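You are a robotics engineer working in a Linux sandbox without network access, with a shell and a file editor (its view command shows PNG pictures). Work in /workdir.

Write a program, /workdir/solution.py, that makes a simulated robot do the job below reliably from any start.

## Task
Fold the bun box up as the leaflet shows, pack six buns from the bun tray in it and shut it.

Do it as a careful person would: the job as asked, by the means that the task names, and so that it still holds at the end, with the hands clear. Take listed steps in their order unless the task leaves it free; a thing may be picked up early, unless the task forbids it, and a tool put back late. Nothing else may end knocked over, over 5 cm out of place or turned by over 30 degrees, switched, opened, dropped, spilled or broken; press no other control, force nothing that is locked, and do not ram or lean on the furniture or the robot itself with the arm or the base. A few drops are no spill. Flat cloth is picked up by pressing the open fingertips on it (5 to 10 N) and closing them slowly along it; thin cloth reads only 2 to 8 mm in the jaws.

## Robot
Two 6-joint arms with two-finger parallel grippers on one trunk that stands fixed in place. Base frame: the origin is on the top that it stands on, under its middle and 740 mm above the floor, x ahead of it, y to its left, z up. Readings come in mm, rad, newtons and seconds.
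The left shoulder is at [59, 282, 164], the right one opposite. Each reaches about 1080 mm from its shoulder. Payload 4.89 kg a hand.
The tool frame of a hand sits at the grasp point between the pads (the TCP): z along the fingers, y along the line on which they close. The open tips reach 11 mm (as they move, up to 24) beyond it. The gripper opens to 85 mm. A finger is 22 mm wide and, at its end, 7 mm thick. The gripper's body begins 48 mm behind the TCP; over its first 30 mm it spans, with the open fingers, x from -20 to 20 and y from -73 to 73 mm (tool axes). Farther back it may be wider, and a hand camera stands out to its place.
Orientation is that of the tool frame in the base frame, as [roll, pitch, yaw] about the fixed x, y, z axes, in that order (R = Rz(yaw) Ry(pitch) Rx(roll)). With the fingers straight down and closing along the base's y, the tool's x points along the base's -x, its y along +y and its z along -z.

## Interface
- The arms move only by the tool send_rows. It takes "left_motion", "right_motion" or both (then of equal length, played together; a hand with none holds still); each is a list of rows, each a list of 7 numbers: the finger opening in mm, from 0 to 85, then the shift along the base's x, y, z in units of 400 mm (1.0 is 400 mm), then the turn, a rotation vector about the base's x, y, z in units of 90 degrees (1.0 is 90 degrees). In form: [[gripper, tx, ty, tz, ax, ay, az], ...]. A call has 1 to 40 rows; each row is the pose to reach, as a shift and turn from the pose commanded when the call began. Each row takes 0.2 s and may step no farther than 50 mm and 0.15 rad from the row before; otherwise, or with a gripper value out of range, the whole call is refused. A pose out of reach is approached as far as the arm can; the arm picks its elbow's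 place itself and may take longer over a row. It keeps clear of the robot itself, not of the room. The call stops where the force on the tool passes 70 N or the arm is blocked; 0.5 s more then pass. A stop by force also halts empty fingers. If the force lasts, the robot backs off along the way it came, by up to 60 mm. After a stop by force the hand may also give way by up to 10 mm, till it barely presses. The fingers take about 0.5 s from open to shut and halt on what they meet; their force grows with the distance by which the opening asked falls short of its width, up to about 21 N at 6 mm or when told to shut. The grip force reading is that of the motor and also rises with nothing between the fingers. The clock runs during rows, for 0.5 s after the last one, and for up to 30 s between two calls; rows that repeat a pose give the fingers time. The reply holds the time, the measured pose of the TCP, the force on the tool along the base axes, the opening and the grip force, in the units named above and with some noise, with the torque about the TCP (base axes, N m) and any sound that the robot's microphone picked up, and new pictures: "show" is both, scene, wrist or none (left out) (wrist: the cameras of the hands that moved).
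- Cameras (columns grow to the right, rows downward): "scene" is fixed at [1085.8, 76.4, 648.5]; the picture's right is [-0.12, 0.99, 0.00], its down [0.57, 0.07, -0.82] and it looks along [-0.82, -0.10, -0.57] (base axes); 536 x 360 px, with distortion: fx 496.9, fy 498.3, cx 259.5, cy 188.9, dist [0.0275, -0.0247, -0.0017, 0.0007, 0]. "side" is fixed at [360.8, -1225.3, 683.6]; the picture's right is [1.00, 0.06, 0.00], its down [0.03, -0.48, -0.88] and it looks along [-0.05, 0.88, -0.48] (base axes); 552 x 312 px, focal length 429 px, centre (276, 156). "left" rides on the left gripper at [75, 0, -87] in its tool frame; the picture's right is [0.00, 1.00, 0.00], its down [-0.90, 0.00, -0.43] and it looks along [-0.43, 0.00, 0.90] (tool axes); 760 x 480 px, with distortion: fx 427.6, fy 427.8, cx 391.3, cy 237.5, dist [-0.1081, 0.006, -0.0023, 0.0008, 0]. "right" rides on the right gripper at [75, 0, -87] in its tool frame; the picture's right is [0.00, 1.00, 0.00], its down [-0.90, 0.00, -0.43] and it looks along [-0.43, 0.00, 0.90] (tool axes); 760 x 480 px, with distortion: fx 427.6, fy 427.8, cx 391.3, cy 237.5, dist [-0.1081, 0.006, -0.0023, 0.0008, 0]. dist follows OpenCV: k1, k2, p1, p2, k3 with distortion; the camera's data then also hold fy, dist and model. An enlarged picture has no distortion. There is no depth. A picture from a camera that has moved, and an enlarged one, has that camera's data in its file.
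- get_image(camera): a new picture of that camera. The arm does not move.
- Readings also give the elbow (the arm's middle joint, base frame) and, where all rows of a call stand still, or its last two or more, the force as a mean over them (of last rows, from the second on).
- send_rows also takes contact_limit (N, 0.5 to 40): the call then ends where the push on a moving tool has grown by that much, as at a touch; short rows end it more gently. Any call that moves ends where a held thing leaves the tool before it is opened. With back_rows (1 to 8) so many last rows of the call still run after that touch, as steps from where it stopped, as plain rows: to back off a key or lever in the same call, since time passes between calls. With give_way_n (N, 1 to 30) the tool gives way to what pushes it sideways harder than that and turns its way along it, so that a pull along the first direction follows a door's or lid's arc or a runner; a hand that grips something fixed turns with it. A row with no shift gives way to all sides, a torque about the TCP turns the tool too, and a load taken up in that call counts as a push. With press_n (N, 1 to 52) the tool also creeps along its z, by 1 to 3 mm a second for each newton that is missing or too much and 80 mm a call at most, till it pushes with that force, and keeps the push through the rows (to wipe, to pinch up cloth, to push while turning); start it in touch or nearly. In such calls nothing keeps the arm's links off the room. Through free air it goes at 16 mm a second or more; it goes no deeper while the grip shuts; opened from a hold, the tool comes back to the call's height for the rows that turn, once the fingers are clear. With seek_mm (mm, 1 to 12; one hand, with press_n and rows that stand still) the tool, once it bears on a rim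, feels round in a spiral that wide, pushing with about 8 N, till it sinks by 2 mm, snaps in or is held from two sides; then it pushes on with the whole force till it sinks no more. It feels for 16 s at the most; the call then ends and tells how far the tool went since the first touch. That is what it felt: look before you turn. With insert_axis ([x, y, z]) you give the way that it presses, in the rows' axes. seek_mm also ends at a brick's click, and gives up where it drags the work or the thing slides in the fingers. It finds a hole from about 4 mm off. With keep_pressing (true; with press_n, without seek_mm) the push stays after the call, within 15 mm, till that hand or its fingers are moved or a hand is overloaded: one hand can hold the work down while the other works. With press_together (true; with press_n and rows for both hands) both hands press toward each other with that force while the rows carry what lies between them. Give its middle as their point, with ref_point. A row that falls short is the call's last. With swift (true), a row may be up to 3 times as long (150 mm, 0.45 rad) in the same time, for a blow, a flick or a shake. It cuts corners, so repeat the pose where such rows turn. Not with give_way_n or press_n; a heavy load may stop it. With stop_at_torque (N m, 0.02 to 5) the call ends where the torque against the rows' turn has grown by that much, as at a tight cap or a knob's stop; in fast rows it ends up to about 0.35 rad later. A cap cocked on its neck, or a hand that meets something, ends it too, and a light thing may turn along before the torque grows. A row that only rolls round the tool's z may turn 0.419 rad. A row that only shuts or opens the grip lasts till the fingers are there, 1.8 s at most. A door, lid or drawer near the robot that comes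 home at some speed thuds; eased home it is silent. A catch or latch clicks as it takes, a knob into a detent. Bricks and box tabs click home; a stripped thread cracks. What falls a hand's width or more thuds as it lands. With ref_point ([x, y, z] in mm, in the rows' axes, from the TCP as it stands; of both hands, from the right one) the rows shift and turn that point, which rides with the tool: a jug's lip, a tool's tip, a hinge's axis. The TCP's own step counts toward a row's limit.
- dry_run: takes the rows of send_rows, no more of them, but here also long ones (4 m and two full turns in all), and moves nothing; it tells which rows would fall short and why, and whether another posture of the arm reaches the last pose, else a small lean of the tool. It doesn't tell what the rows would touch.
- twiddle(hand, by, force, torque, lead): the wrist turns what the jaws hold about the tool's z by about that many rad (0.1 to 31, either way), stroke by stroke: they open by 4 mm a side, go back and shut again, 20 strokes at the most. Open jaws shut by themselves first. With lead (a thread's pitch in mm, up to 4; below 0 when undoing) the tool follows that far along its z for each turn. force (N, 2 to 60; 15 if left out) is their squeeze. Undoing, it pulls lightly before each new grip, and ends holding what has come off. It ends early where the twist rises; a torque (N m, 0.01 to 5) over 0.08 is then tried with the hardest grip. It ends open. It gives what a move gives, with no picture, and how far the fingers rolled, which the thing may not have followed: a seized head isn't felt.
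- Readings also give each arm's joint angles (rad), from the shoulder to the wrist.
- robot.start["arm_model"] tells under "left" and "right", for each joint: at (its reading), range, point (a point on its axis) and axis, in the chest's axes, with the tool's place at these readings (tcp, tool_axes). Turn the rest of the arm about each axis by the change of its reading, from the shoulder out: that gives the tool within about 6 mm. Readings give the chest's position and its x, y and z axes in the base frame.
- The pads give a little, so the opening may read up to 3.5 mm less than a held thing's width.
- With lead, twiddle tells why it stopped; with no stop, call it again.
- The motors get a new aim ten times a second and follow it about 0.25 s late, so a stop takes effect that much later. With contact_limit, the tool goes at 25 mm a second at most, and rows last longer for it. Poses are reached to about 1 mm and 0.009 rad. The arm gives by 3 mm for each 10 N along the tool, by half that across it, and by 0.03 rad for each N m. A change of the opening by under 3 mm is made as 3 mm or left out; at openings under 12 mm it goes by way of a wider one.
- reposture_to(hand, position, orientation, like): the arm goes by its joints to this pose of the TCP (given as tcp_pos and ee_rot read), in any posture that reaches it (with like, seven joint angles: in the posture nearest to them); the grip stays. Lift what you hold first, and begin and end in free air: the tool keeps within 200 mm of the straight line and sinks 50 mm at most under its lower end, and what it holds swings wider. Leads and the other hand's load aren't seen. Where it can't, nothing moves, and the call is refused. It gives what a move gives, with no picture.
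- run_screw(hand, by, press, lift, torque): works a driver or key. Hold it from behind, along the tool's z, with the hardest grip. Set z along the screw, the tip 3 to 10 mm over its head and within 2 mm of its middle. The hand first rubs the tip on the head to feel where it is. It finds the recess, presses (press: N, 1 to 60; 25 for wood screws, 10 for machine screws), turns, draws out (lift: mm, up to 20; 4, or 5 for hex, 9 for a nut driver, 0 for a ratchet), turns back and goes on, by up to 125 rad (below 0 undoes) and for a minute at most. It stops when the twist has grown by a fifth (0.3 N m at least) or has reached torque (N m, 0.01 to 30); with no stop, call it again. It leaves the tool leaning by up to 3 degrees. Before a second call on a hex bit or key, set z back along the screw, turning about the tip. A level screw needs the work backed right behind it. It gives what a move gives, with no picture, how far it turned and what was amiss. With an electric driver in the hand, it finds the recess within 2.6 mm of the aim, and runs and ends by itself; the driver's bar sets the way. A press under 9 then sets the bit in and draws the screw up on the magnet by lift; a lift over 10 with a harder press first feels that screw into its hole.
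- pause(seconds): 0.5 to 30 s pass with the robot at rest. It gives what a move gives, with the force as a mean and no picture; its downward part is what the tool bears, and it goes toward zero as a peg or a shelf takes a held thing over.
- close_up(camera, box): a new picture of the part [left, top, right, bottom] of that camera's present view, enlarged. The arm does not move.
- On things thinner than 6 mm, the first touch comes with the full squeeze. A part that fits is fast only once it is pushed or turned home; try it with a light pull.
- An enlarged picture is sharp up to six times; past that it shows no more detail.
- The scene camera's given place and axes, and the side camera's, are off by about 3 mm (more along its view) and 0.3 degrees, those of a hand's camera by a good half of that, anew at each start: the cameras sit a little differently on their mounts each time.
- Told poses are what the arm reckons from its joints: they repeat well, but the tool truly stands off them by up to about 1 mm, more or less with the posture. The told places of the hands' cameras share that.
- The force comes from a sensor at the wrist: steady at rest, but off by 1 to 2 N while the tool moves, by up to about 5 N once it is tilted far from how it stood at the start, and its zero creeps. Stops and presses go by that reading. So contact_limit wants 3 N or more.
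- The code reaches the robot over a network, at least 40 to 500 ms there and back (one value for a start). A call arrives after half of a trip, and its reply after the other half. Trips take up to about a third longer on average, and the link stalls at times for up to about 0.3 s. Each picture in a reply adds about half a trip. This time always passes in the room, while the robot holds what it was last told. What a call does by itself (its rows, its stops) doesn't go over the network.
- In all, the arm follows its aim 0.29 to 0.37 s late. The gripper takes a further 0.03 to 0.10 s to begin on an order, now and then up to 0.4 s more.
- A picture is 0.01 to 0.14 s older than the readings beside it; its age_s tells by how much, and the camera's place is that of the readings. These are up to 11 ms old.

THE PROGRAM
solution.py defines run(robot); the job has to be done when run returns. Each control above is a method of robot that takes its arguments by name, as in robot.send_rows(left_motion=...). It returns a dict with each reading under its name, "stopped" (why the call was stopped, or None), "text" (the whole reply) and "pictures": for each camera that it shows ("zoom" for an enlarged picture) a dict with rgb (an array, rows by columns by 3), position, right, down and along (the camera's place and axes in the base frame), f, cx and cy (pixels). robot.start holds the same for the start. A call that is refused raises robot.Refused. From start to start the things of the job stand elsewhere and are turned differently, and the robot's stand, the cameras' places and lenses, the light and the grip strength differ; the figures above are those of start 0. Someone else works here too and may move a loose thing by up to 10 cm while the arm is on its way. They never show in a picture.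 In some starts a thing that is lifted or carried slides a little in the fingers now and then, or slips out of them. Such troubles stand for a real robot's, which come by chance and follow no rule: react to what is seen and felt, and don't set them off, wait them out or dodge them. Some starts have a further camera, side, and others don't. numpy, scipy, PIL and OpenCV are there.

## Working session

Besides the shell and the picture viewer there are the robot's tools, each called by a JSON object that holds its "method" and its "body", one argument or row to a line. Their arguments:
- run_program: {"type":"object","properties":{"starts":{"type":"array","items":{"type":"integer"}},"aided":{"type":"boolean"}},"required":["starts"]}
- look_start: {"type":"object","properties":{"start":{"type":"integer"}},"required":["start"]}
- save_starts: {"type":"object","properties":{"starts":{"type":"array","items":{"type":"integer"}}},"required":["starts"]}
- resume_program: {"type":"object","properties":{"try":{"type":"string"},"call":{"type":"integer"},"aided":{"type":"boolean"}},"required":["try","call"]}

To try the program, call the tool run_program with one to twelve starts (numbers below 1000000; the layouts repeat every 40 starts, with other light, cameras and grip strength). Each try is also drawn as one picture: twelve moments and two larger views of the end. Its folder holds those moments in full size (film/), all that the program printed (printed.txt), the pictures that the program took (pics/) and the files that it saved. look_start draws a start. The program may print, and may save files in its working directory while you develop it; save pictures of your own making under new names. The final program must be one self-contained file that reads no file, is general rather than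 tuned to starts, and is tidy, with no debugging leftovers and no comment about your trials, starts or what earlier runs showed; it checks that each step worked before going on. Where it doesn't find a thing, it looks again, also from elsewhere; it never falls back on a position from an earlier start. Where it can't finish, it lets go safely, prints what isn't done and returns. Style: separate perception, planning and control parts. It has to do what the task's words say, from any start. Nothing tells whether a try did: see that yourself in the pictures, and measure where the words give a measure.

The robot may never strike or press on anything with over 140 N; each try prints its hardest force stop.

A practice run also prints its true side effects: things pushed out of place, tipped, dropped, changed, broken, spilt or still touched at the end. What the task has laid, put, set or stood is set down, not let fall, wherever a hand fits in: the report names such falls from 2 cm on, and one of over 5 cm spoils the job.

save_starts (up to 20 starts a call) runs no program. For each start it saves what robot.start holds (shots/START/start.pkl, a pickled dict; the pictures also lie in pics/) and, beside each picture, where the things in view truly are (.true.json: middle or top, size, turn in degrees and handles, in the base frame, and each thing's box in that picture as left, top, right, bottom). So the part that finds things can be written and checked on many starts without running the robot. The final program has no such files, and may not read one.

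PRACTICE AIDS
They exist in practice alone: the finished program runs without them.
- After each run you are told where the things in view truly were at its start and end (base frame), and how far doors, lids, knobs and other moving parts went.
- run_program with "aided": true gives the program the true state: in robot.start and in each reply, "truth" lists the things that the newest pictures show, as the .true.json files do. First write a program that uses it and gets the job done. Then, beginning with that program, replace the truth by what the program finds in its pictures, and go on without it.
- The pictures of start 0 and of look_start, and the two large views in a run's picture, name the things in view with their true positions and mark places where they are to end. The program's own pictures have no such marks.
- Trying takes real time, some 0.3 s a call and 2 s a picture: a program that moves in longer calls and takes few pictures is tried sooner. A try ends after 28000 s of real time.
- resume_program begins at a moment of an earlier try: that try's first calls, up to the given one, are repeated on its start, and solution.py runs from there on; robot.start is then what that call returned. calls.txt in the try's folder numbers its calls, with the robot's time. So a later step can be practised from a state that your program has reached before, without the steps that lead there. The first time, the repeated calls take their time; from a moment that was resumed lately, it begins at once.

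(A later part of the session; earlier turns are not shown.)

```bash
cd /workdir && cat src/44_plan.py src/46_route.py
```

```text
# ---------------------------------------------------------------- planning: where the box goes

Choice = namedtuple('Choice', 'cost step index hand work hold')
Carry = namedtuple('Carry', 'hand grip path')

STEADY = [(0, -10, 0), (0, 50, 0)]  # the box's weight bears between these points


def tight(margin):
    """The cost of a narrow margin."""
    return 4 * np.maximum(20 - margin, 0)


def rows_of(pose, index):
    return Pose(*(field[index] for field in pose))


def arm_rows(arm, index):
    return Capsules(arm.body.a[index], arm.body.b[index], arm.body.r)


def each_placed(spots, pose):
    """Like placed, but with poses of their own for each spot."""
    M = yaw_matrix(spots[:, 2])[:, None]
    return Pose(dot(M, pose.p[..., None, :]) + (spots * (1, 1, 0))[:, None], M @ pose.R, pose.gap)


def work_margin(room, spots, hand, work):
    """The margin of one arm that goes one way, with the box at each of the spots."""
    margin = room.support(spots, work.bears) - 12
    if work.touch:
        finger, edge = (room.support(spots, [point]) for point in work.touch)
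        margin = np.minimum(margin, 4 * np.maximum(finger - 4, -8 - np.maximum(finger, edge)))
    for part in (slice(2), slice(2, None)):
        open_ = np.flatnonzero(margin > 0)
        if len(open_):
            arm = Arm(hand, placed(spots[open_], rows_of(work.poses, part)))
            margin[open_] = np.minimum(margin[open_], room.arm_margin(arm).min(1))
    return margin


def with_holds(room, step, hand, spots, options, spare, random, tries=2500):
    """Pairs options (spot, work, margin) with ways for the other hand to hold the box."""
    s, w, margin = options
    each = max(1, tries // len(s))
    o, h = np.array([(i, k) for i in range(len(s))
                     for k in random.permutation(step.pairs[w[i]])[:each]], int).reshape(-1, 2).T
    holder = Arm(other(hand), each_placed(spots[s[o]], rows_of(step.holding, h)))
    bears = np.array([hold.bears[0] for hold in step.holds])[h, None]
    margin = np.minimum.reduce([margin[o], room.arm_margin(holder).min(1),
                                room.support(spots[s[o]], bears) - 25])
    worker = Arm(hand, each_placed(spots[s], stack([step.works[k].poses for k in w])))
    first = step.works[0].alone
    for i, j in [(first, 0)] + [(i, -1) for i in range(first, worker.roll.shape[1])]:
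        left = np.flatnonzero(margin > spare)
        apart = arm_clearance(arm_rows(worker, (o[left], i)), arm_rows(holder, (left, j)))
        margin[left] = np.minimum(margin[left], apart - ARMS_APART - room.caution)
    return [(s[o[k]], w[o[k]], margin[k], step.holds[h[k]]) for k in np.flatnonzero(margin > spare)]


def choose(room, step, hands, spots, costs, spare, random):
    """The cheapest way to do a step with the box at one of the spots, or None."""
    place = room.box_margin(spots, step.points)
    usable = np.flatnonzero(place > spare - 5)
    choices = []
    for hand in hands if len(usable) else ():
        options = [(s, w, margin, None) for w, work in enumerate(step.works)
                   for s, margin in zip(usable, work_margin(room, spots[usable], hand, work))
                   if margin > spare]
        if options and step.holds:
            columns = [np.array(column) for column in list(zip(*options))[:3]]
            options = with_holds(room, step, hand, spots, columns, spare, random)
        for s, w, margin, hold in options:
            cost = costs[s] + step.works[w].cost + tight(min(margin, place[s] + 10))
            if hold:
                cost += hold.cost + step.works[w].beside(hold) / 2
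            choices.append(Choice(cost, step, s, hand, step.works[w], hold))
    return cheapest(choices)


def cheapest(choices):
    return min(filter(None, choices), key=lambda choice: choice.cost, default=None)


class Moves:
    """The spots that the box can be slid to from where it lies, and the way to each."""

    CELL = vec(25, 25, 5)

    def __init__(self, room, spot, folds):
        self.room, self.grips = room, grips_of(folds)
        turns = np.arange(-36, 36) if folds else [0]
        cells = np.stack(np.meshgrid(np.arange(-20, 21), np.arange(-20, 21), turns), -1).reshape(-1, 3)
        spots, home = spot + cells * self.CELL, ~cells.any(1)
        margin = np.minimum(room.support(spots, STEADY) - 40, 700 - norm(spots[:, :2]))
        margin[margin > -20] = np.minimum(margin[margin > -20],
                                          room.box_margin(spots[margin > -20], box_points(folds)))
        keep = (margin > min(0, margin[home][0] - 1)) | home
        self.spots, self.margin = spots[keep], np.maximum(margin[keep], 1)
        self.links = self.link(cells[keep])
        self.costs = np.where(home[keep], 0, np.inf)
        self.near = np.isfinite(self.spread(self.costs, self.margin)[0])
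        self.legs = {}

    def link(self, cells):
        """The pairs of neighbouring cells, and how far they lie apart."""
        cells = cells - cells.min(0) + 1
        number = np.full(cells.max(0) + 2, -1)
        number[tuple(cells.T)] = np.arange(len(cells))
        if number.shape[2] > 3:
            number[..., 0], number[..., -1] = number[..., -2], number[..., 1]
        links = []
        for way in itertools.product((-1, 0, 1), repeat=3):
            ahead = number[tuple((cells + way).T)]
            there = np.flatnonzero(ahead >= 0)
            links.append((there, ahead[there], 0 * there + norm(self.CELL * way * (1, 1, 3)) / 4))
        return [np.concatenate(column) for column in zip(*links)]

    def spread(self, costs, margin):
        """The least cost of each spot from starts with these costs, and the spot before it."""
        one, two, length = self.links
        free, starts, count = margin[two] > 0, np.flatnonzero(np.isfinite(costs)), len(costs)
        weights = np.r_[length[free] * (1 + tight(margin[two[free]]) / 40), costs[starts] + 100]
        graph = csr_matrix((weights, (np.r_[one[free], 0 * starts + count], np.r_[two[free], starts])),
                           (count + 1,) * 2)
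        return [found[:count] for found in dijkstra(graph, indices=count, return_predecessors=True)]

    def extend(self, leans):
        """Adds the spots that one more leg reaches, with a grip that leans so. Gives the new ones."""
        before, legs = self.costs.copy(), dict(self.legs)
        taken = np.flatnonzero(np.isfinite(before))
        for hand, grip in itertools.product(HANDS, self.grips):
            if grip.lean not in leans:
                continue
            starts, margin = before + grip.cost, self.margin * self.near
            arm = Arm(hand, placed(self.spots[taken], grip.poses))
            starts[taken[self.room.arm_margin(arm).min(1) < 0]] = np.inf
            if np.isinf(starts).all():
                continue
            arm = Arm(hand, placed(self.spots[self.near], grip.down))
            margin[self.near] = np.minimum(margin[self.near], self.room.arm_margin(arm))
            costs, previous = self.spread(starts, margin)
            better = np.flatnonzero(costs < self.costs)
            self.costs[better] = costs[better]
            self.legs.update(dict.fromkeys(better, (hand, grip, previous, legs)))
        new = np.flatnonzero(np.isinf(before) & np.isfinite(self.costs))
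        return new[np.argsort(self.costs[new])]

    def carries(self, index):
        found, legs = [], self.legs
        while index in legs:
            hand, grip, previous, legs = legs[index]
            path = [index]
            while previous[path[0]] < len(previous):
                path.insert(0, previous[path[0]])
            found, index = [Carry(hand, grip, self.spots[path])] + found, path[0]
        return found


def plan_step(room, spot, folds, steps, hands, random):
    """One of the steps and the way to do it, with the carries that have to come first."""
    best = cheapest(choose(room, step, hands, spot[None], [0], 0, random) for step in steps)
    if best and best.cost < 120:
        return best, []
    moves, index = Moves(room, spot, folds), None
    for leans in ([0], [0, -25, 25], [0, -25, 25]):
        order = moves.extend(leans)
        order = order[random.random(len(order)) < 250 / np.arange(1, len(order) + 1) ** 0.8]
        for part in np.array_split(order, 1 + len(order) // 150):
            if not len(part) or best and best.cost < moves.costs[part[0]] + 40:
                break
            for step in steps:
                choice = choose(room, step, hands, moves.spots[part], moves.costs[part], 5, random)
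                if choice and (not best or choice.cost < best.cost):
                    best, index = choice, part[choice.index]
        if best:
            return best, moves.carries(index)
    raise NoRoom(f'no room for the {steps[0].name}')


def still_fits(room, spot, choice, random):
    step = choice.step.only(choice.work, choice.hold)
    return bool(choose(room, step, [choice.hand], spot[None], [0], -5, random))


def leaflet_aside(room):
    """Where the leaflet leaves the nearer shoulder free to swing, and by how much more it then can."""
    hand = min(HANDS, key=lambda hand: norm(SHOULDER[hand][:2] - room.leaflet[:2]))
    away = -np.sign(to_local(room.leaflet, SHOULDER[hand])[0]) * heading(room.leaflet[2])
    spots = [room.leaflet + shift * away for shift in (60, 85, 110, 135, 160)]
    gains = [np.ptp(room.having(leaflet=spot).swings[hand]) - np.ptp(room.swings[hand]) for spot in spots]
    enough = next(spot for spot, gain in zip(spots, gains) if gain > max(gains) - 3)
    return enough + 20 * away, max(gains)


def plan_leaflet_grip(room, things, goal):
    """The hand and the grip with which to slide the leaflet to a goal."""
    grips = [LeafletGrip(*way) for way in itertools.product(
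        range(-180, 181, 45), (-58, -45, -25, 0, 25, 45, 58), (0, 10, 20, 31), (1, -1))]
    poses, options = stack([grip.poses for grip in grips]), []
    for hand in HANDS:
        margins = np.minimum(*(each.arm_margin(Arm(hand, placed(each.leaflet, poses)), things).min(1)
                               for each in (room, room.having(leaflet=goal))))
        options += [(grip.cost + tight(margin + 5), hand, grip)
                    for grip, margin in zip(grips, margins) if margin > 0]
    if not options:
        raise NoRoom('no hand can take the leaflet')
    return min(options, key=lambda option: option[0])[1:]


def plan_looks(room, things, now, point):
    """Hands and poses from which a hand's camera looks down on a point, the best first."""
    options = []
    for hand in HANDS:
        Rs = [tool_axes(DOWN, heading(yaw)) for yaw in range(0, 360, 30)]
        aside = [(distance, distance * heading(way)) for distance in (0, 60, 120, 180)
                 for way in range(0, 360, 45 if distance else 360)]
        poses = stack([Pose(vec(*point[:2], 240 + distance / 2) + shift + 45 * R[:, 0], R, 85)
                       for distance, shift in aside for R in Rs])
        arm = Arm(hand, poses)
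        costs = (np.repeat([distance for distance, _ in aside], len(Rs)) + norm(poses.p - now[hand].p) / 10
                 + abs(arm.roll - stance_of(hand, now[hand])[5]) / 6)
        costs[room.arm_margin(arm, things) < 15] = np.inf
        options += [(costs[i], hand, rows_of(poses, i)) for i in np.argsort(costs)[:1] if costs[i] < np.inf]
    return [option[1:] for option in sorted(options, key=lambda option: option[0])]
# ---------------------------------------------------------------- planning: routes through the air

ROUTE_STEP = vec(40, 40, 40, 0.1, 0.1, 6)  # of the TCP in three directions, the tilts and the roll


def along_route(corners):
    """Stances close enough together to be rows. The arm gets time to reach each corner."""
    stances = [corners[0]]
    for one, two in zip(corners, corners[1:]):
        change = (two - one) / ROUTE_STEP
        change[0] *= np.radians(max(one[1], two[1]))
        turned = norm(change[3:5]) + abs(change[5]) + abs(two[0] - one[0]) / ROUTE_STEP[5]
        count = int(np.ceil(max(norm(change[:3]), 0.8 * turned) - 0.01))
        stances += list(np.linspace(one, two, count + 1)[1:]) + [two] * (count > 0)
    return np.array(stances)


def detours(one, two, random):
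    """Corners of routes from one stance to another, the plainest first."""
    yield [one, two]
    routes = []
    for height, out in itertools.product((0, *PASSING_HEIGHTS), (0, *PASSING_OUT)):
        lifted = [np.r_[end[:2], max(end[2], height), end[3:]] for end in (one, two)]
        passing = [vec(end[0], out, *end[2:3], 0, 0, end[5]) if out else end for end in lifted]
        routes.append([one, lifted[0], *passing, lifted[1], two])
        for roll in (one[5], two[5], 0):
            routes.append([one, lifted[0], *(np.r_[end[:5], roll] for end in passing), lifted[1], two])
    yield from sorted(routes, key=lambda corners: len(along_route(corners)))
    for _ in range(150):
        vias = [vec(end[0], 450, 270, 0, 0, 0) + vec(25, 170, 110, 0.4, 0.4, 140)
                * random.uniform(-1, 1, 6) for end in (one, two)]
        yield [one, *vias, two]


def plan_route(room, things, hand, start, goal, obstacle, random):
    """The poses that take a hand past the other arm, which stands still; None if there is no way."""
    def margins(poses):
        arm = Arm(hand, poses)
        return np.minimum(room.arm_margin(arm, things),
                          arm_clearance(arm.body, obstacle) - ARMS_APART - room.caution)

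    ends = margins(stack([start._replace(gap=goal.gap), goal]))
    if ends[1] < -12:
        return None
    best = (0, None)
    for corners in detours(stance_of(hand, start), stance_of(hand, goal), random):
        poses = posed(hand, along_route(corners), goal.gap)
        margin, rows = margins(poses), np.arange(len(poses.gap))
        least = np.minimum(ends[0] + 3 * rows, ends[1] + 3 * np.maximum(rows[::-1] - 1, 0)) - 3
        spare = np.where(margin < np.minimum(least, 15), margin, 15).min()
        if spare > best[0]:
            best = spare, [Pose(*pose) for pose in zip(*poses)][1:] + [goal]
        if spare >= 15:
            break
    return best[1]


def parking(room, things, hand, pose, busy):
    """Poses in which an arm is well out of the way of `busy`, the nearest first."""
    now = stance_of(hand, pose)
    stances = np.array([(bearing, out, height, 0, 0, np.clip(now[5], -120, 120))
                        for bearing in range(-120, 121, 15) for out in (380, 500)
                        for height in (220, 330)], float)
    poses = posed(hand, stances, pose.gap)
    arm = Arm(hand, poses)
    apart = arm_clearance(arm.body, busy)
    costs = [len(along_route([now, stance])) for stance in stances] - np.minimum(apart, 150) / 20
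    free = (room.arm_margin(arm, things) > 15) & (apart > 40)
    return [rows_of(poses, i) for i in np.argsort(costs) if free[i]]


def swept(hand, poses):
    """The capsules of an arm at all of these poses."""
    body = Arm(hand, poses).body
    count = body.a[..., 0, 0].size
    return Capsules(body.a.reshape(-1, 3), body.b.reshape(-1, 3), np.tile(body.r, count))


def plan_travel(room, things, now, goals, random):
    """Legs (hand, poses), one after the other, that take each hand to the first of its goal poses.

    A hand without goals makes way for all of the other's.
    """
    def legs(stops):
        at, found = dict(now), []
        for hand, goal in stops:
            if goal is not at[hand]:
                obstacle = Arm(other(hand), at[other(hand)]).body
                found.append((hand, plan_route(room, things, hand, at[hand], goal, obstacle, random)))
                if not found[-1][1]:
                    return None
            at[hand] = goal
        return found

    ends = {hand: [rows_of(poses, 0)] for hand, poses in goals.items()}
    for idle in set(HANDS) - set(goals):
        busy = swept(other(idle), goals[other(idle)])
        clear = arm_clearance(Arm(idle, now[idle]).body, busy) > 30
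        ends[idle] = [now[idle]] * int(clear) + parking(room, things, idle, now[idle], busy)[:12:3]
    pairs = [dict(zip(HANDS, pair)) for pair in itertools.product(*(ends[hand] for hand in HANDS))]
    plans = [[(first, pair[first]), (other(first), pair[other(first)])]
             for pair in pairs for first in HANDS]
    for stops in plans[:2 * len(pairs)]:
        (first, goal), (second, _) = stops
        busy = swept(first, stack([now[first], goal]))
        plans += [[(second, aside)] + stops
                  for aside in parking(room, things, second, now[second], busy)[:15:5]]
    for stops in plans:
        found = legs(stops)
        if found is not None:
            return found
    raise NoRoom('no way for the arms')


def plan_waiting(room, things, hand, goal, busy, obstacle, random):
    """Where a hand can wait clear of `busy`, and its route from there to a goal."""
    for pose in parking(room, things, hand, goal, busy)[:10]:
        if route := plan_route(room, things, hand, pose, goal, obstacle, random):
            return pose, route
    raise Trouble('no way for the second hand')
```

```bash
cd /workdir && cat src/50_arms.py src/52_skills.py
```

```text
# ---------------------------------------------------------------- control: the arms

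MOST_ROWS, MOST_TURN = 40, 0.14


def rotation_between(one, two):
    return Rotation.from_matrix(two.R @ one.R.T).as_rotvec()


def as_rows(start, poses):
    return [[float(number) for number in (pose.gap, *(pose.p - start.p) / 400,
                                          *rotation_between(start, pose) * 2 / np.pi)]
            for pose in poses]


def spaced(start, poses, step):
    """The poses, with more between them where they lie farther apart than a row may go."""
    rows = []
    for pose in poses:
        shift, rotation = pose.p - start.p, rotation_between(start, pose)
        count = max(1, int(np.ceil(max(norm(shift) / step, norm(rotation) / MOST_TURN) - 1e-6)))
        rows += [Pose(start.p + shift * part, Rotation.from_rotvec(rotation * part).as_matrix()
                      @ start.R, pose.gap) for part in np.arange(1, count + 1) / count]
        start = pose
    return rows


class Arms:
    """Moves the hands by poses in the base frame, and reads the robot's senses."""

    def __init__(self, robot):
        self.robot, self.reply, self.heard = robot, robot.start, ''
        self.aim = {hand: self.measured(hand) for hand in HANDS}

    def measured(self, hand):
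        return Pose(vec(*self.reply[f'{hand}_tcp_pos']),
                    Rotation.from_euler('xyz', self.reply[f'{hand}_ee_rot']).as_matrix(),
                    float(np.clip(self.reply[f'{hand}_finger_gap'], 0, 85)))

    def force(self, hand):
        return vec(*self.reply[f'{hand}_force'])

    def holds(self, hand):
        """Whether the open jaws squeeze something."""
        return self.reply[f'{hand}_finger_force'] > 0.6

    def settle(self, hand):
        """Counts the next move from where the hand is, which makes up for what it is off."""
        self.aim[hand] = self.measured(hand)._replace(gap=self.aim[hand].gap)

    def call(self, hand, rows, options):
        """Sends as many of the rows as go in one call. Gives the rest, and why it stopped."""
        aim = self.aim[hand]
        motion = as_rows(aim, itertools.takewhile(
            lambda row: norm(rotation_between(aim, row)) < 2.6, rows[:MOST_ROWS]))
        try:
            self.reply = self.robot.send_rows(**{f'{hand}_motion': motion}, **options)
        except self.robot.Refused as refusal:
            raise Trouble(f'a move was refused: {refusal}') from refusal
        self.heard += ' '.join(re.findall('heard:(.*)', self.reply['text']))
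        stopped = self.reply['stopped'] or 'out of reach' * ('out of reach' in self.reply['text'])
        row = re.search(r'row (\d+)', stopped)
        done = int(row[1]) if row else len(motion)
        self.aim[hand] = rows[done - 1]
        if stopped or 'press_n' in options:
            self.settle(hand)
        return rows[done - bool(stopped):], stopped

    def move(self, hand, poses, step=45, holding=False, **options):
        """Moves through the poses. With a contact_limit, tells whether the hand met something."""
        for _ in range(12):
            poses, stopped = self.call(hand, spaced(self.aim[hand], poses, step), options)
            if 'as much as was asked' in stopped:
                return True
            if stopped and ('left the tool' not in stopped or holding and not self.holds(hand)):
                break
            if not poses:
                return False
        raise (Blocked if stopped == 'out of reach' else Trouble)(f'the {hand} hand: {stopped}')

    def try_out(self, hand, poses):
        """Makes sure, without moving, that the hand can go through the poses."""
        rows = spaced(self.aim[hand], poses, 20)
        rows = [rows[int(i)] for i in np.linspace(0, len(rows) - 1, min(len(rows), MOST_ROWS))]
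        if 'fall short' in self.robot.dry_run(**{f'{hand}_motion': as_rows(self.aim[hand], rows)})['text']:
            raise Blocked(f'the {hand} hand would not get through')

    def fly(self, hand, poses, step=45, holding=False):
        """A move that ends in free air."""
        self.move(hand, poses, step, holding)
        self.settle(hand)

    def lower(self, hand, pose, holding=False):
        """Goes over a pose, and down to it more slowly."""
        over = pose._replace(p=vec(*pose.p[:2], max(self.aim[hand].p[2], pose.p[2] + 12)))
        near = spaced(over, [shifted(pose, 12 * UP)], 28)
        self.fly(hand, [over, *near, *spaced(near[-1], [pose], 6)], holding=holding)

    def ease_down(self, hand, pose, last):
        """Goes down to a pose, feeling its way over the last stretch. Tells whether it met something."""
        self.lower(hand, shifted(pose, last * UP))
        return self.move(hand, [pose], last / 12, contact_limit=3)

    def lift(self, hand, height, holding=False):
        """Goes straight up, slowly at first."""
        pose = self.aim[hand]
        self.fly(hand, [shifted(pose, 6 * UP), shifted(pose, 16 * UP),
                        hover(shifted(pose, 16 * UP), height)], 35, holding)

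    def grip(self, hand, gap):
        """Sets the jaws' opening and gives what they then measure."""
        self.move(hand, [self.aim[hand]._replace(gap=gap)] * 3)
        return self.measured(hand).gap

    def press(self, hand, force, **options):
        """Presses straight down."""
        before = self.force(hand)[2]
        for _ in range(3):
            self.move(hand, [self.aim[hand]] * 5, press_n=force, insert_axis=[0, 0, -1], **options)
            if self.force(hand)[2] - before > 0.6 * force:
                return
        raise Trouble(f'the {hand} hand finds nothing to press on')

    def wait(self, seconds):
        self.reply = self.robot.pause(seconds=seconds)

    def views(self, cameras=(*HANDS, 'scene')):
        bodies = {hand: Arm(hand, self.measured(hand)).body for hand in HANDS}
        views = []
        for camera in cameras:
            blockers = join(MAST, *PEDESTAL.values(), *(
                some(body, np.r_[:WRIST, HAND + 3:FINGERS + 2]) if hand == camera else body
                for hand, body in bodies.items()))
            picture = self.robot.get_image(camera=camera)['pictures'][camera]
            views.append(View(picture, blockers, 1.5 if camera in HANDS else 4))
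        return views
# ---------------------------------------------------------------- control: working the card

BUN_GRIP = 44  # the jaws' opening that holds a bun without denting it
SET_TIME = 10  # seconds for which a crease is held past its place, so that it stays


class Worker:
    """One hand at the box. It takes poses in the box frame, put right by what it has felt."""

    def __init__(self, arms, hand, spot):
        self.arms, self.hand, self.spot, self.offset = arms, hand, spot, np.zeros(3)

    def placed(self, pose):
        return shifted(placed(self.spot, pose), self.offset)

    def move(self, poses, step, **options):
        return self.arms.move(self.hand, [self.placed(pose) for pose in poses], step, **options)

    def lower(self, pose):
        self.arms.lower(self.hand, self.placed(pose))

    def try_out(self, way):
        self.arms.try_out(self.hand, [self.placed(Pose(*pose)) for pose in zip(*way.poses)])

    def leave(self, way):
        self.arms.lift(self.hand, way.poses.p[0, 2])

    def outward(self, way):
        return yaw_matrix(self.spot[2]) @ way.out

    def feel_table(self, way):
        """Feels for the table beside the card's edge. It is not there where the card overhangs."""
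        touch = way.at(0, way.radius)
        self.lower(way.start)
        on_table = self.move([shifted(touch, 8 * way.out + 2.5 * DOWN)], 1.2, contact_limit=3)
        self.offset[2] = self.arms.aim[self.hand].p[2] - touch.p[2]
        if self.offset[2] > 2.3:
            raise Trouble('the finger came down on the card')
        return on_table

    def bear_on_edge(self, way):
        """Brings the side of the fingertip against the card's edge, reaching a little below it.

        An edge that lies on the table is first eased off it; the crease keeps it there.
        """
        on_table, outward = self.feel_table(way), self.outward(way)
        free = self.arms.force(self.hand)
        for _ in range(4):
            self.move([way.at(0, way.radius - 7)], 1.5, contact_limit=4)
            self.offset += ((self.arms.aim[self.hand].p - self.placed(way.at(0, way.radius)).p)
                            @ outward * outward)
            if on_table:
                eased = [way.at(angle, way.radius - 3) for angle in (0, 0, 0, 1, 2, 3, 3.5, 3.5)]
                self.move(eased + [way.at(angle, way.radius + 3) for angle in (3.5, 3.5, 0, 0)], 2)
            self.move([way.at(0, way.radius - 3)] * 3, 2)
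            if (self.arms.force(self.hand) - free) @ outward > 5:
                return
            if self.offset @ outward < -12:
                break
        raise Trouble("the finger does not find the card's edge")

    def hold(self, way, force):
        if isinstance(way, Pinch):
            self.pinch(way)
        else:
            self.lower(way.above)
            self.arms.press(self.hand, force, keep_pressing=True)

    def pinch(self, way):
        self.lower(way.down)
        if not 0.5 < self.arms.grip(self.hand, 0) < 14:
            raise Trouble('the jaws did not get the wall')

    def let_go(self, way):
        if isinstance(way, Pinch):
            self.arms.grip(self.hand, way.down.gap)
        self.leave(way)

    def take_edge(self, way):
        """Goes down until the jaws are round the leaflet's edge, and shuts them."""
        if self.move([way.down], 5, contact_limit=4):
            self.leave_edge(way)
            raise Trouble('a finger met the leaflet')
        if not 0.3 < self.arms.grip(self.hand, 0) < 25:
            self.leave_edge(way)
            raise Trouble('the jaws did not get the leaflet')

    def leave_edge(self, way):
        self.arms.grip(self.hand, way.down.gap)
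        self.move([rows_of(way.poses, 0)], 20)

    def swing(self, way):
        """Folds a flat panel up and past its place, from where it springs back."""
        self.bear_on_edge(way)
        angles = np.r_[0, 2, 5, 9, 14:way.peak:23j, way.peak]
        self.move([way.at(angle, way.radius - 3 - min(angle, 30) / 30) for angle in angles], 6)
        if way.peak > 120:
            self.arms.wait(SET_TIME)
        back = [way.at(angle, way.radius - 3) for angle in np.linspace(way.peak, 100, 6)]
        self.move(back + [way.at(100, way.radius + 10)], 12)

    def turn_ear(self, way):
        self.lower(way.at(way.BEHIND))
        self.move([way.at(angle) for angle in np.r_[way.BEHIND:way.PEAK:29j, way.PEAK]], 9)
        self.arms.wait(SET_TIME)
        self.move([way.at(angle) for angle in np.r_[way.PEAK:way.CLEAR:7j, way.CLEAR]], 15)

    def lock_front(self, way):
        """Raises the front wall, rolls its top over the ears and pushes the tabs into their slots."""
        self.bear_on_edge(way)
        self.move([way.raised(angle) for angle in np.r_[0, 1.5, 3, 5, 7:45:10j]], 9)
        self.offset[2] = 0
        self.move([way.raised(angle) for angle in np.r_[50:90:9j, 90]]
                  + [way.rolled_over(angle) for angle in np.r_[8:80:11j, 80]], 12)
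        self.move([way.rolled_over(80, gap) for gap in (12, 22, 32, 42, 46, 46)], 45)
        self.move([way.tucked(*place) for place in way.TUCK], 4)
        self.arms.heard = ''
        self.snap_in(way)
        self.arms.grip(self.hand, 25)
        self.arms.lift(self.hand, 95)
        self.lower(way.jaws(-70.5, -70.5, 59))
        self.arms.press(self.hand, 20)
        if 'click' not in self.arms.heard:
            raise Trouble('the front wall did not lock')

    def snap_in(self, way):
        """The tabs scrape over the floor: the arm helps the jaws until the two walls lie together."""
        self.move([way.jaws(-76.5, -52, 5)] * 2 + [way.jaws(-76, -58, 5, 0)] * 4, 4)
        for push in (18, 26, 34):
            if self.arms.measured(self.hand).gap < 11.5:
                break
            rows = [shifted(self.arms.aim[self.hand], rise * UP) for rise in np.linspace(0, 2.5, 10)]
            self.arms.move(self.hand, rows, press_n=push, insert_axis=list(self.outward(way)))
        self.move([way.jaws(-78.5, -62.5, 6, 0)] * 3, 4)

    def raise_back(self, way):
        """Takes the lid and the back wall up by the flap, and lets them spring back."""
        self.lower(way.start)
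        self.move([way.at(3, way.radius)], 6)
        angles = np.r_[3, 4, 6:way.peak:27j, way.peak]
        self.move([way.at(angle, way.radius - angle / 25) for angle in angles], 15)
        self.arms.wait(SET_TIME)
        self.move([way.at(angle, way.radius - 4) for angle in np.r_[105:52:14j]]
                  + [way.at(52, way.radius + 25)], 20)

    def lay_lid(self, way):
        """Lays the lid over until its flap hangs just before the front wall."""
        self.lower(way.start)
        self.move([way.laying(angle) for angle in np.r_[way.lid:160:37j, 160]], 10)

    def back_up(self, stop, worker, way):
        """Pushes the box a little ahead, so that the other hand knows just where it is."""
        self.lower(stop.at(45))
        self.move([stop.at(5)], 12)
        for ahead in (stop.AHEAD / 2, stop.AHEAD):
            self.move([stop.at(-ahead)] * 2, 3)
            pushed = self.arms.measured(self.hand).p - self.placed(stop.at(0)).p
            forward = yaw_matrix(self.spot[2]) @ Y
            worker.offset = pushed @ forward * forward
            worker.move([way.laying(160)], 3)

    def tuck_flap(self, way):
        """Draws the flap in behind the front wall; farther, if its edge comes down on the wall."""
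        free = self.arms.force(self.hand)[2]
        for farther in (0, 2.5, 5, 8):
            self.move([way.before(y + farther, z) for y, z in way.DRAW_IN[2 * (farther > 0):]], 2)
            if self.arms.force(self.hand)[2] - free < 9:
                return
            self.move([way.before(-63 + farther, 77)], 3)
        raise Trouble('the flap does not go in')

    def press_lid(self, way):
        """Presses the lid down until its creases have set."""
        self.move([way.before(*place) for place in way.PRESS], 2)
        self.arms.wait(SET_TIME)
        self.move([way.before(way.PRESS[-1][0], 65)], 3)
```

```bash
cd /workdir && cat src/60_job.py
```

```text
# ---------------------------------------------------------------- the job: looking and getting about

GLANCES = ((26, 50), (58, 50), (40, 300), (58, -150))  # a hand's tilt, and the x that it looks toward
HALF_OPEN = ((44, 9), (50, 50), (68, 55))  # angles of the back wall and the lid, once they were raised


def glance(hand, pose, tilt, x):
    """The pose in which a hand looks toward the robot's middle, its wrist staying where it is."""
    wrist = pose.p - WRIST_TO_TCP * pose.R[:, 2]
    way = unit((vec(x, 100 * SIDE[hand], 0) - wrist) * (1, 1, 0))
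    z = way * sin(tilt) + DOWN * cos(tilt)
    return Pose(wrist + WRIST_TO_TCP * z, tool_axes(z, np.cross(z, way)), pose.gap)


def apart(one, two):
    """How far a thing's outer parts move from one spot to the other."""
    return norm(one[:2] - two[:2]) + 3 * abs(wrap(one[2] - two[2]))


class Bench:
    """What is known of the things on the table, and the looks and moves that keep it known."""

    def __init__(self, robot):
        self.arms, self.random = Arms(robot), np.random.default_rng(0)
        self.rest = dict(self.arms.aim)
        self.room, self.spot, self.folds, self.filled = None, None, {}, set()

    def things(self, but=None):
        packed = [bun_capsule(to_world(self.spot, Pack.PLACES[i])) for i in self.filled]
        return join(self.room.things(but), lying(self.spot, box_capsules(self.folds)), *packed)

    def travel(self, goals, holding=False):
        """Takes each hand to the first of its poses. A hand without any makes way."""
        for hand, poses in plan_travel(self.room, self.things(), self.arms.aim, goals, self.random):
            self.arms.fly(hand, poses, holding=holding and hand in goals)

    def go_to_rest(self):
        self.travel({hand: stack([pose]) for hand, pose in self.rest.items()})

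    def glances(self):
        """From where they rest, the hands look toward the robot. Gives all the views so far."""
        views = self.arms.views(HANDS)
        for count, (tilt, x) in enumerate(GLANCES):
            for hand in HANDS:
                self.arms.fly(hand, [glance(hand, self.rest[hand], tilt, x)])
            views += self.arms.views(HANDS)
            if count:
                yield views + self.arms.views(['scene'])

    def survey(self):
        """Finds the blank, the tray and its buns, the leaflet and the table's edge."""
        for views in self.glances():
            box = fit_box(views, search_box(views, {}), {}, {})
            tray, buns = search_tray(views)
            beyond = vec(*to_world(box.spot, 400 * Y)[:2], box.spot[2])
            leaflet, match = search_leaflet(views[2:], spots_near(beyond, 500, 300, 60))
            on_table = np.vstack([to_world(box.spot, [0 * UP]), to_world(tray, TRAY_PLACES), 0 * UP])
            edge, contrast = search_table_edge(views, leaflet, on_table)
            if box.share > 0.5 and np.median(buns) > 0.4 and match > 0.3 and contrast > 30:
                self.spot, self.room = box.spot, Room(edge, leaflet, tray, list(to_world(tray, TRAY_PLACES)))
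                return
        raise Trouble('the box, the tray and the leaflet are not all to be seen')

    def looks_at(self, point):
        """Views of a point from above, by one hand after the other."""
        for hand, pose in plan_looks(self.room, self.things(), self.arms.aim, point):
            try:
                self.travel({hand: stack([pose])})
            except NoRoom:
                continue
            yield self.arms.views([hand, other(hand), 'scene'])

    def fit(self, views, shapes):
        """The best fit of the box in one of these shapes; where it was, or else farther off."""
        def fitted(spot, folds):
            return fit_box(views, spot, folds, {name: 8 if name in ('back', 'lid', 'flap') else 3
                                                for name in folds})

        fits = [fitted(self.spot, folds) for folds in shapes]
        if max(fit.share for fit in fits) < 0.65:
            fits += [fitted(search_box(views, folds, self.spot[:2]), folds) for folds in shapes]
        return max(fits, key=lambda fit: fit.share)

    def find_box(self, *shapes, anywhere=False):
        """Looks where the box is now; `anywhere` lets the hands go for a better view."""
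        for views in itertools.chain([self.arms.views()], self.looks_at(self.spot) if anywhere else ()):
            fit = self.fit(views, shapes or [self.folds])
            if fit.share > 0.45 and fit.error < 4.5:
                self.spot = fit.spot
                return views, fit
        raise Trouble('the box does not look as it should')

    def find_leaflet(self):
        self.go_to_rest()
        for views in self.glances():
            leaflet, match = search_leaflet(views[2:], spots_near(self.room.leaflet, 180, 140, 35))
            if match > 0.35:
                self.room = self.room.having(leaflet=leaflet)
                return
        raise Trouble('the leaflet is not to be seen')

    def places(self):
        return to_world(self.spot, Pack.PLACES * (1, 1, 0))

    def take_stock(self):
        """Looks whether the packed buns are in their places, and finds all the others anew."""
        loose, hands = [], [self.arms.aim[hand].p for hand in HANDS]
        hands.sort(key=lambda at: norm(at[:2] - self.room.tray[:2]))
        for point in (self.spot, self.room.tray, hands[0], (self.room.tray + self.spot) / 2, hands[1]):
            for views in itertools.islice(self.looks_at(point), 1):
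                if point is self.spot:
                    self.spot = self.fit(views, [self.folds]).spot
                    self.filled = {i for i in self.filled if shows_bun(views[0], self.places()[i]) > -0.3}
                known = loose + [self.places()[i] for i in self.filled]
                loose += [bun for bun in find_buns(views[:1]) if all(norm(bun - at) > 20 for at in known)]
            if len(loose) + len(self.filled) >= len(Pack.PLACES):
                break
        self.room.buns = loose

    def carry(self, hand, grip, path):
        """Slides the box along a path of spots."""
        spots = np.vstack([path[:1], path, path[-1:]])
        spots[:, 2] = np.unwrap(spots[:, 2], period=360)
        spots = np.vstack([(spots[:-2] + 2 * spots[1:-1] + spots[2:]) / 4, spots[-1:]])
        ahead = placed(spots, grip.down)
        self.travel({hand: stack([placed(self.spot, rows_of(grip.poses, 0)), *zip(*ahead)])})
        self.find_box()
        if apart(self.spot, path[0]) > 30:
            raise Trouble('the box has been moved')
        if isinstance(grip, Drag):
            return self.drag(hand, grip, spots)
        worker = Worker(self.arms, hand, self.spot)
        worker.pinch(grip)
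        self.arms.move(hand, [Pose(p, R, 0) for p, R, _ in zip(*ahead)][1:], 15)
        worker.let_go(grip)
        self.spot = spots[-1]
        self.find_box()

    def drag(self, hand, grip, spots):
        """The blank lags behind the fingers, so it is drawn on in strokes."""
        for _ in range(4 + len(spots) // 2):
            nearest = np.argmin(norm(spots[:, :2] - self.spot[:2]))
            way = (spots[min(nearest + 4, len(spots) - 1)] - self.spot) * (1, 1, 0)
            if norm(way) < 5:
                return
            stroke = way + unit(way) * min(0.4 * norm(way), 15)
            Worker(self.arms, hand, self.spot).lower(shifted(grip.down, 4 * UP))
            self.arms.press(hand, 11)
            self.arms.move(hand, [shifted(self.arms.aim[hand], stroke)], 12, press_n=11)
            self.arms.lift(hand, grip.poses.p[0, 2])
            self.spot = self.spot + 0.7 * stroke
            self.find_box()

    def slide_leaflet(self, goal):
        """Takes the leaflet by its edge and slides it to a spot."""
        start = self.room.leaflet
        if apart(start, goal) < 30:
            return
        hand, grip = plan_leaflet_grip(self.room, self.things(self.room.board), goal)
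        self.travel({hand: placed(start, grip.poses), other(hand): stack([self.rest[other(hand)]])})
        worker = Worker(self.arms, hand, start)
        worker.take_edge(grip)
        worker.spot = goal
        worker.move([grip.down._replace(gap=0)] * 2, 8)
        self.room = self.room.having(leaflet=goal)
        worker.leave_edge(grip)
        self.find_leaflet()
        if apart(self.room.leaflet, goal) > 40:
            raise Trouble('the leaflet has not come along')


# ---------------------------------------------------------------- the job: its steps

STAGES = [[f'{side} wall' for side in SIDES],
          [f'{side} {end} ear' for side in SIDES for end in ENDS], ['front'],
          [f'{side} wing' for side in SIDES] + ['flap'], ['back']]
SKILLS = {Swing: Worker.swing, EarPush: Worker.turn_ear, FrontSwing: Worker.lock_front,
          BackSwing: Worker.raise_back}
MOST_TRIES = 7  # at one step


class Job(Bench):
    def __init__(self, robot):
        super().__init__(robot)
        self.done, self.tried = [], Counter()

    def get_ready(self, names, hands=HANDS):
        """Chooses one of the steps, and moves the box to where the hands can do it."""
        steps = [make_step(name, self.folds) for name in names]
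        for step in steps:
            for i, work in enumerate(step.works):
                work.cost += 30 * self.tried[step.name, i]
        for _ in range(5):
            choice, carries = plan_step(self.room, self.spot, self.folds, steps, hands, self.random)
            for carry in carries:
                self.carry(*carry)
            if still_fits(self.room, self.spot, choice, self.random):
                self.tried[choice.step.name, choice.step.works.index(choice.work)] += 1
                return choice
        raise Trouble('the box does not go where it is needed')

    def hover_over(self, choice, goals):
        """Brings the hands to their places, and makes sure that the box is still under them."""
        self.travel(goals)
        before = self.spot
        self.find_box()
        if apart(before, self.spot) > 25 or not still_fits(self.room, self.spot, choice, self.random):
            raise Trouble('the box has been moved')
        return [Worker(self.arms, hand, self.spot) for hand in goals]

    def confirm(self, step):
        """Makes sure that the box has the shape that the step was to give it."""
        views, _ = self.find_box(step.after, self.folds, anywhere=True)
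        for views in itertools.chain([views], self.looks_at(self.spot)):
            rather = shows_rather(views, self.spot, step.after, self.folds)
            if abs(rather) > 0.3:
                break
        if rather < 0.1:
            raise Trouble(f'the {step.name} has not stayed')
        self.folds = step.after
        self.done.append(step.name)

    def fold(self, names):
        choice = self.get_ready(names)
        work, hold = choice.work, choice.hold
        worker, holder = self.hover_over(choice, {choice.hand: placed(self.spot, work.poses),
                                                  other(choice.hand): placed(self.spot, hold.poses)})
        holder.hold(hold, work.holding)
        worker.try_out(work)
        SKILLS[type(work)](worker, work)
        worker.leave(work)
        holder.let_go(hold)
        self.confirm(choice.step)

    def bun_grip(self, hand, bun):
        """The best poses over and round a bun for a hand, or None."""
        poses = [around_bun(bun, tool_axes(DOWN, heading(yaw)))._replace(gap=gap)
                 for yaw in range(0, 360, 15) for gap in (70, 60)]
        both = stack([stack([hover(pose, 125), pose]) for pose in poses])
        arm = Arm(hand, both)
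        margin = self.room.arm_margin(arm, self.things(bun)).min(1)
        costs = (tight(margin) - 2 * both.gap[:, 1]
                 + abs(arm.roll[:, 1] - stance_of(hand, self.arms.aim[hand])[5]) / 10)
        costs[margin < 0] = np.inf
        return rows_of(both, costs.argmin()) if costs.min() < np.inf else None

    def take_bun(self, hand, then):
        """Takes the bun that lies nearest to the box. Gives the pose in which it was gripped."""
        buns = sorted(self.room.buns, key=lambda bun: norm(bun[:2] - self.spot[:2]))
        bun = next((bun for bun in buns if self.bun_grip(hand, bun)), None)
        if bun is None:
            raise Trouble('no bun is within reach')
        poses = self.bun_grip(hand, bun)
        self.travel({hand: stack([*zip(*poses), *zip(*then)])})
        found = [each for each in find_buns(self.arms.views([hand])) if norm(each - bun) < 20]
        if not found:
            raise Trouble('the bun has been moved')
        grip = shifted(rows_of(poses, 1), found[0] - bun)
        if self.arms.ease_down(hand, grip, 24):
            raise Trouble('a finger came down on something')
        self.arms.grip(hand, BUN_GRIP)
        if not self.arms.holds(hand):
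            raise Trouble('the jaws did not get the bun')
        self.room.buns = [each for each in self.room.buns if each is not bun]
        return grip._replace(gap=BUN_GRIP)

    def set_bun_down(self, hand, pose):
        self.arms.ease_down(hand, pose, 10)
        self.arms.grip(hand, BUN_GRIP + 13)
        self.arms.lift(hand, 130)

    def pack(self):
        """Takes a loose bun and sets it down on a free place in the box."""
        hands = [hand for hand in HANDS if any(self.bun_grip(hand, bun) for bun in self.room.buns)]
        if not hands:
            raise Trouble('no bun is within reach')
        self.tried.clear()
        choice = self.get_ready(['bun'], hands)
        hand, place = choice.hand, min(set(range(len(Pack.PLACES))) - self.filled)
        down = around_bun(Pack.PLACES[place], choice.work.R)._replace(gap=BUN_GRIP)
        grip = self.take_bun(hand, placed(self.spot, choice.work.poses))
        try:
            self.arms.lift(hand, 100, holding=True)
            self.travel({hand: placed(self.spot, stack([hover(down, 105), down]))}, holding=True)
            before = self.spot
            self.find_box()
            if apart(before, self.spot) > 25 or not self.arms.holds(hand):
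                raise Trouble('the bun or the box is not where it was')
        except Trouble:
            if self.arms.holds(hand):
                self.travel({hand: stack([hover(grip, 105), grip])})
                self.set_bun_down(hand, grip)
            raise
        self.set_bun_down(hand, placed(self.spot, down))
        self.filled.add(place)

    def check_packed(self):
        self.take_stock()
        if len(self.filled) < len(Pack.PLACES):
            raise Trouble('not all the buns lie in their places')
        self.done.append('buns')

    def shut(self):
        choice = self.get_ready(['lid'])
        work, hold, hand = choice.work, choice.hold, choice.hand
        laid = {**self.folds, 'back': 90, 'lid': 70}
        waiting, route = plan_waiting(
            self.room, join(self.room.things(), lying(self.spot, box_capsules(laid))), other(hand),
            placed(self.spot, rows_of(hold.poses, 0)),
            swept(hand, placed(self.spot, work.poses)),
            Arm(hand, placed(self.spot, work.laying(160))).body, self.random)
        worker, stop = self.hover_over(choice, {hand: placed(self.spot, work.poses),
                                                other(hand): stack([waiting])})
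        worker.try_out(work)
        worker.lay_lid(work)
        self.arms.fly(stop.hand, route)
        stop.back_up(hold, worker, work)
        worker.tuck_flap(work)
        worker.press_lid(work)
        stop.move([hold.at(20)], 8)
        stop.leave(hold)
        self.arms.lift(hand, HOVER)
        self.spot = self.spot + worker.offset * (1, 1, 0)
        self.confirm(choice.step)

    def next_step(self):
        for stage in STAGES:
            if names := [name for name in stage if name not in self.done]:
                return self.fold(names)
        if len(self.filled) < len(Pack.PLACES):
            return self.pack()
        return self.shut() if 'buns' in self.done else self.check_packed()

    def let_go(self):
        for hand in HANDS:
            self.arms.settle(hand)
            pose = self.arms.measured(hand)
            if pose.p[2] < 260:
                if pose.gap > 0.5:
                    self.arms.grip(hand, min(85, pose.gap + 12))
                self.arms.lift(hand, max(130, pose.p[2] + 30))

    def look_again(self):
        """Finds out how things stand after a step that went wrong."""
        if 'buns' in self.done:
            shapes = [{**self.folds, 'back': back, 'lid': lid} for back, lid in HALF_OPEN]
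            self.folds = self.find_box(*shapes, anywhere=True)[1].folds
        elif 'back' in self.done:
            self.find_box(anywhere=True)
            self.take_stock()
        else:
            self.find_box(anywhere=True)

    def persist(self, action, recover):
        """Does something, and tries again while that goes wrong."""
        for count in range(MOST_TRIES):
            try:
                if count:
                    self.let_go()
                    recover()
                return action()
            except Trouble as trouble:
                if count == MOST_TRIES - 1:
                    raise
                print(f'Trying again: {trouble}.')
                self.room.caution += 8 * isinstance(trouble, Blocked)

    def make_room(self, least):
        """Slides the leaflet aside if that lets a shoulder swing by so many degrees more."""
        goal, gain = leaflet_aside(self.room)
        if gain > least:
            self.persist(lambda: self.slide_leaflet(goal), self.find_leaflet)

    def work(self):
        if not self.room:
            self.survey()
        self.make_room(20)
        while 'lid' not in self.done:
            self.persist(self.next_step, self.look_again)
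            self.room.caution = 0

    def tidy_up(self):
        self.let_go()
        if self.room.leaflet is not self.room.home:
            self.persist(lambda: self.slide_leaflet(self.room.home), self.find_leaflet)
        self.go_to_rest()


def run(robot):
    job = Job(robot)
    try:
        job.work()
    except Trouble as trouble:
        missing = [name for name in [*sum(STAGES, []), 'buns', 'lid'] if name not in job.done]
        print(f'Giving up: {trouble}. Not done: {", ".join(missing)}.')
    try:
        if job.room:
            job.tidy_up()
    except Trouble as trouble:
        print(f'Not tidied up: {trouble}.')
```

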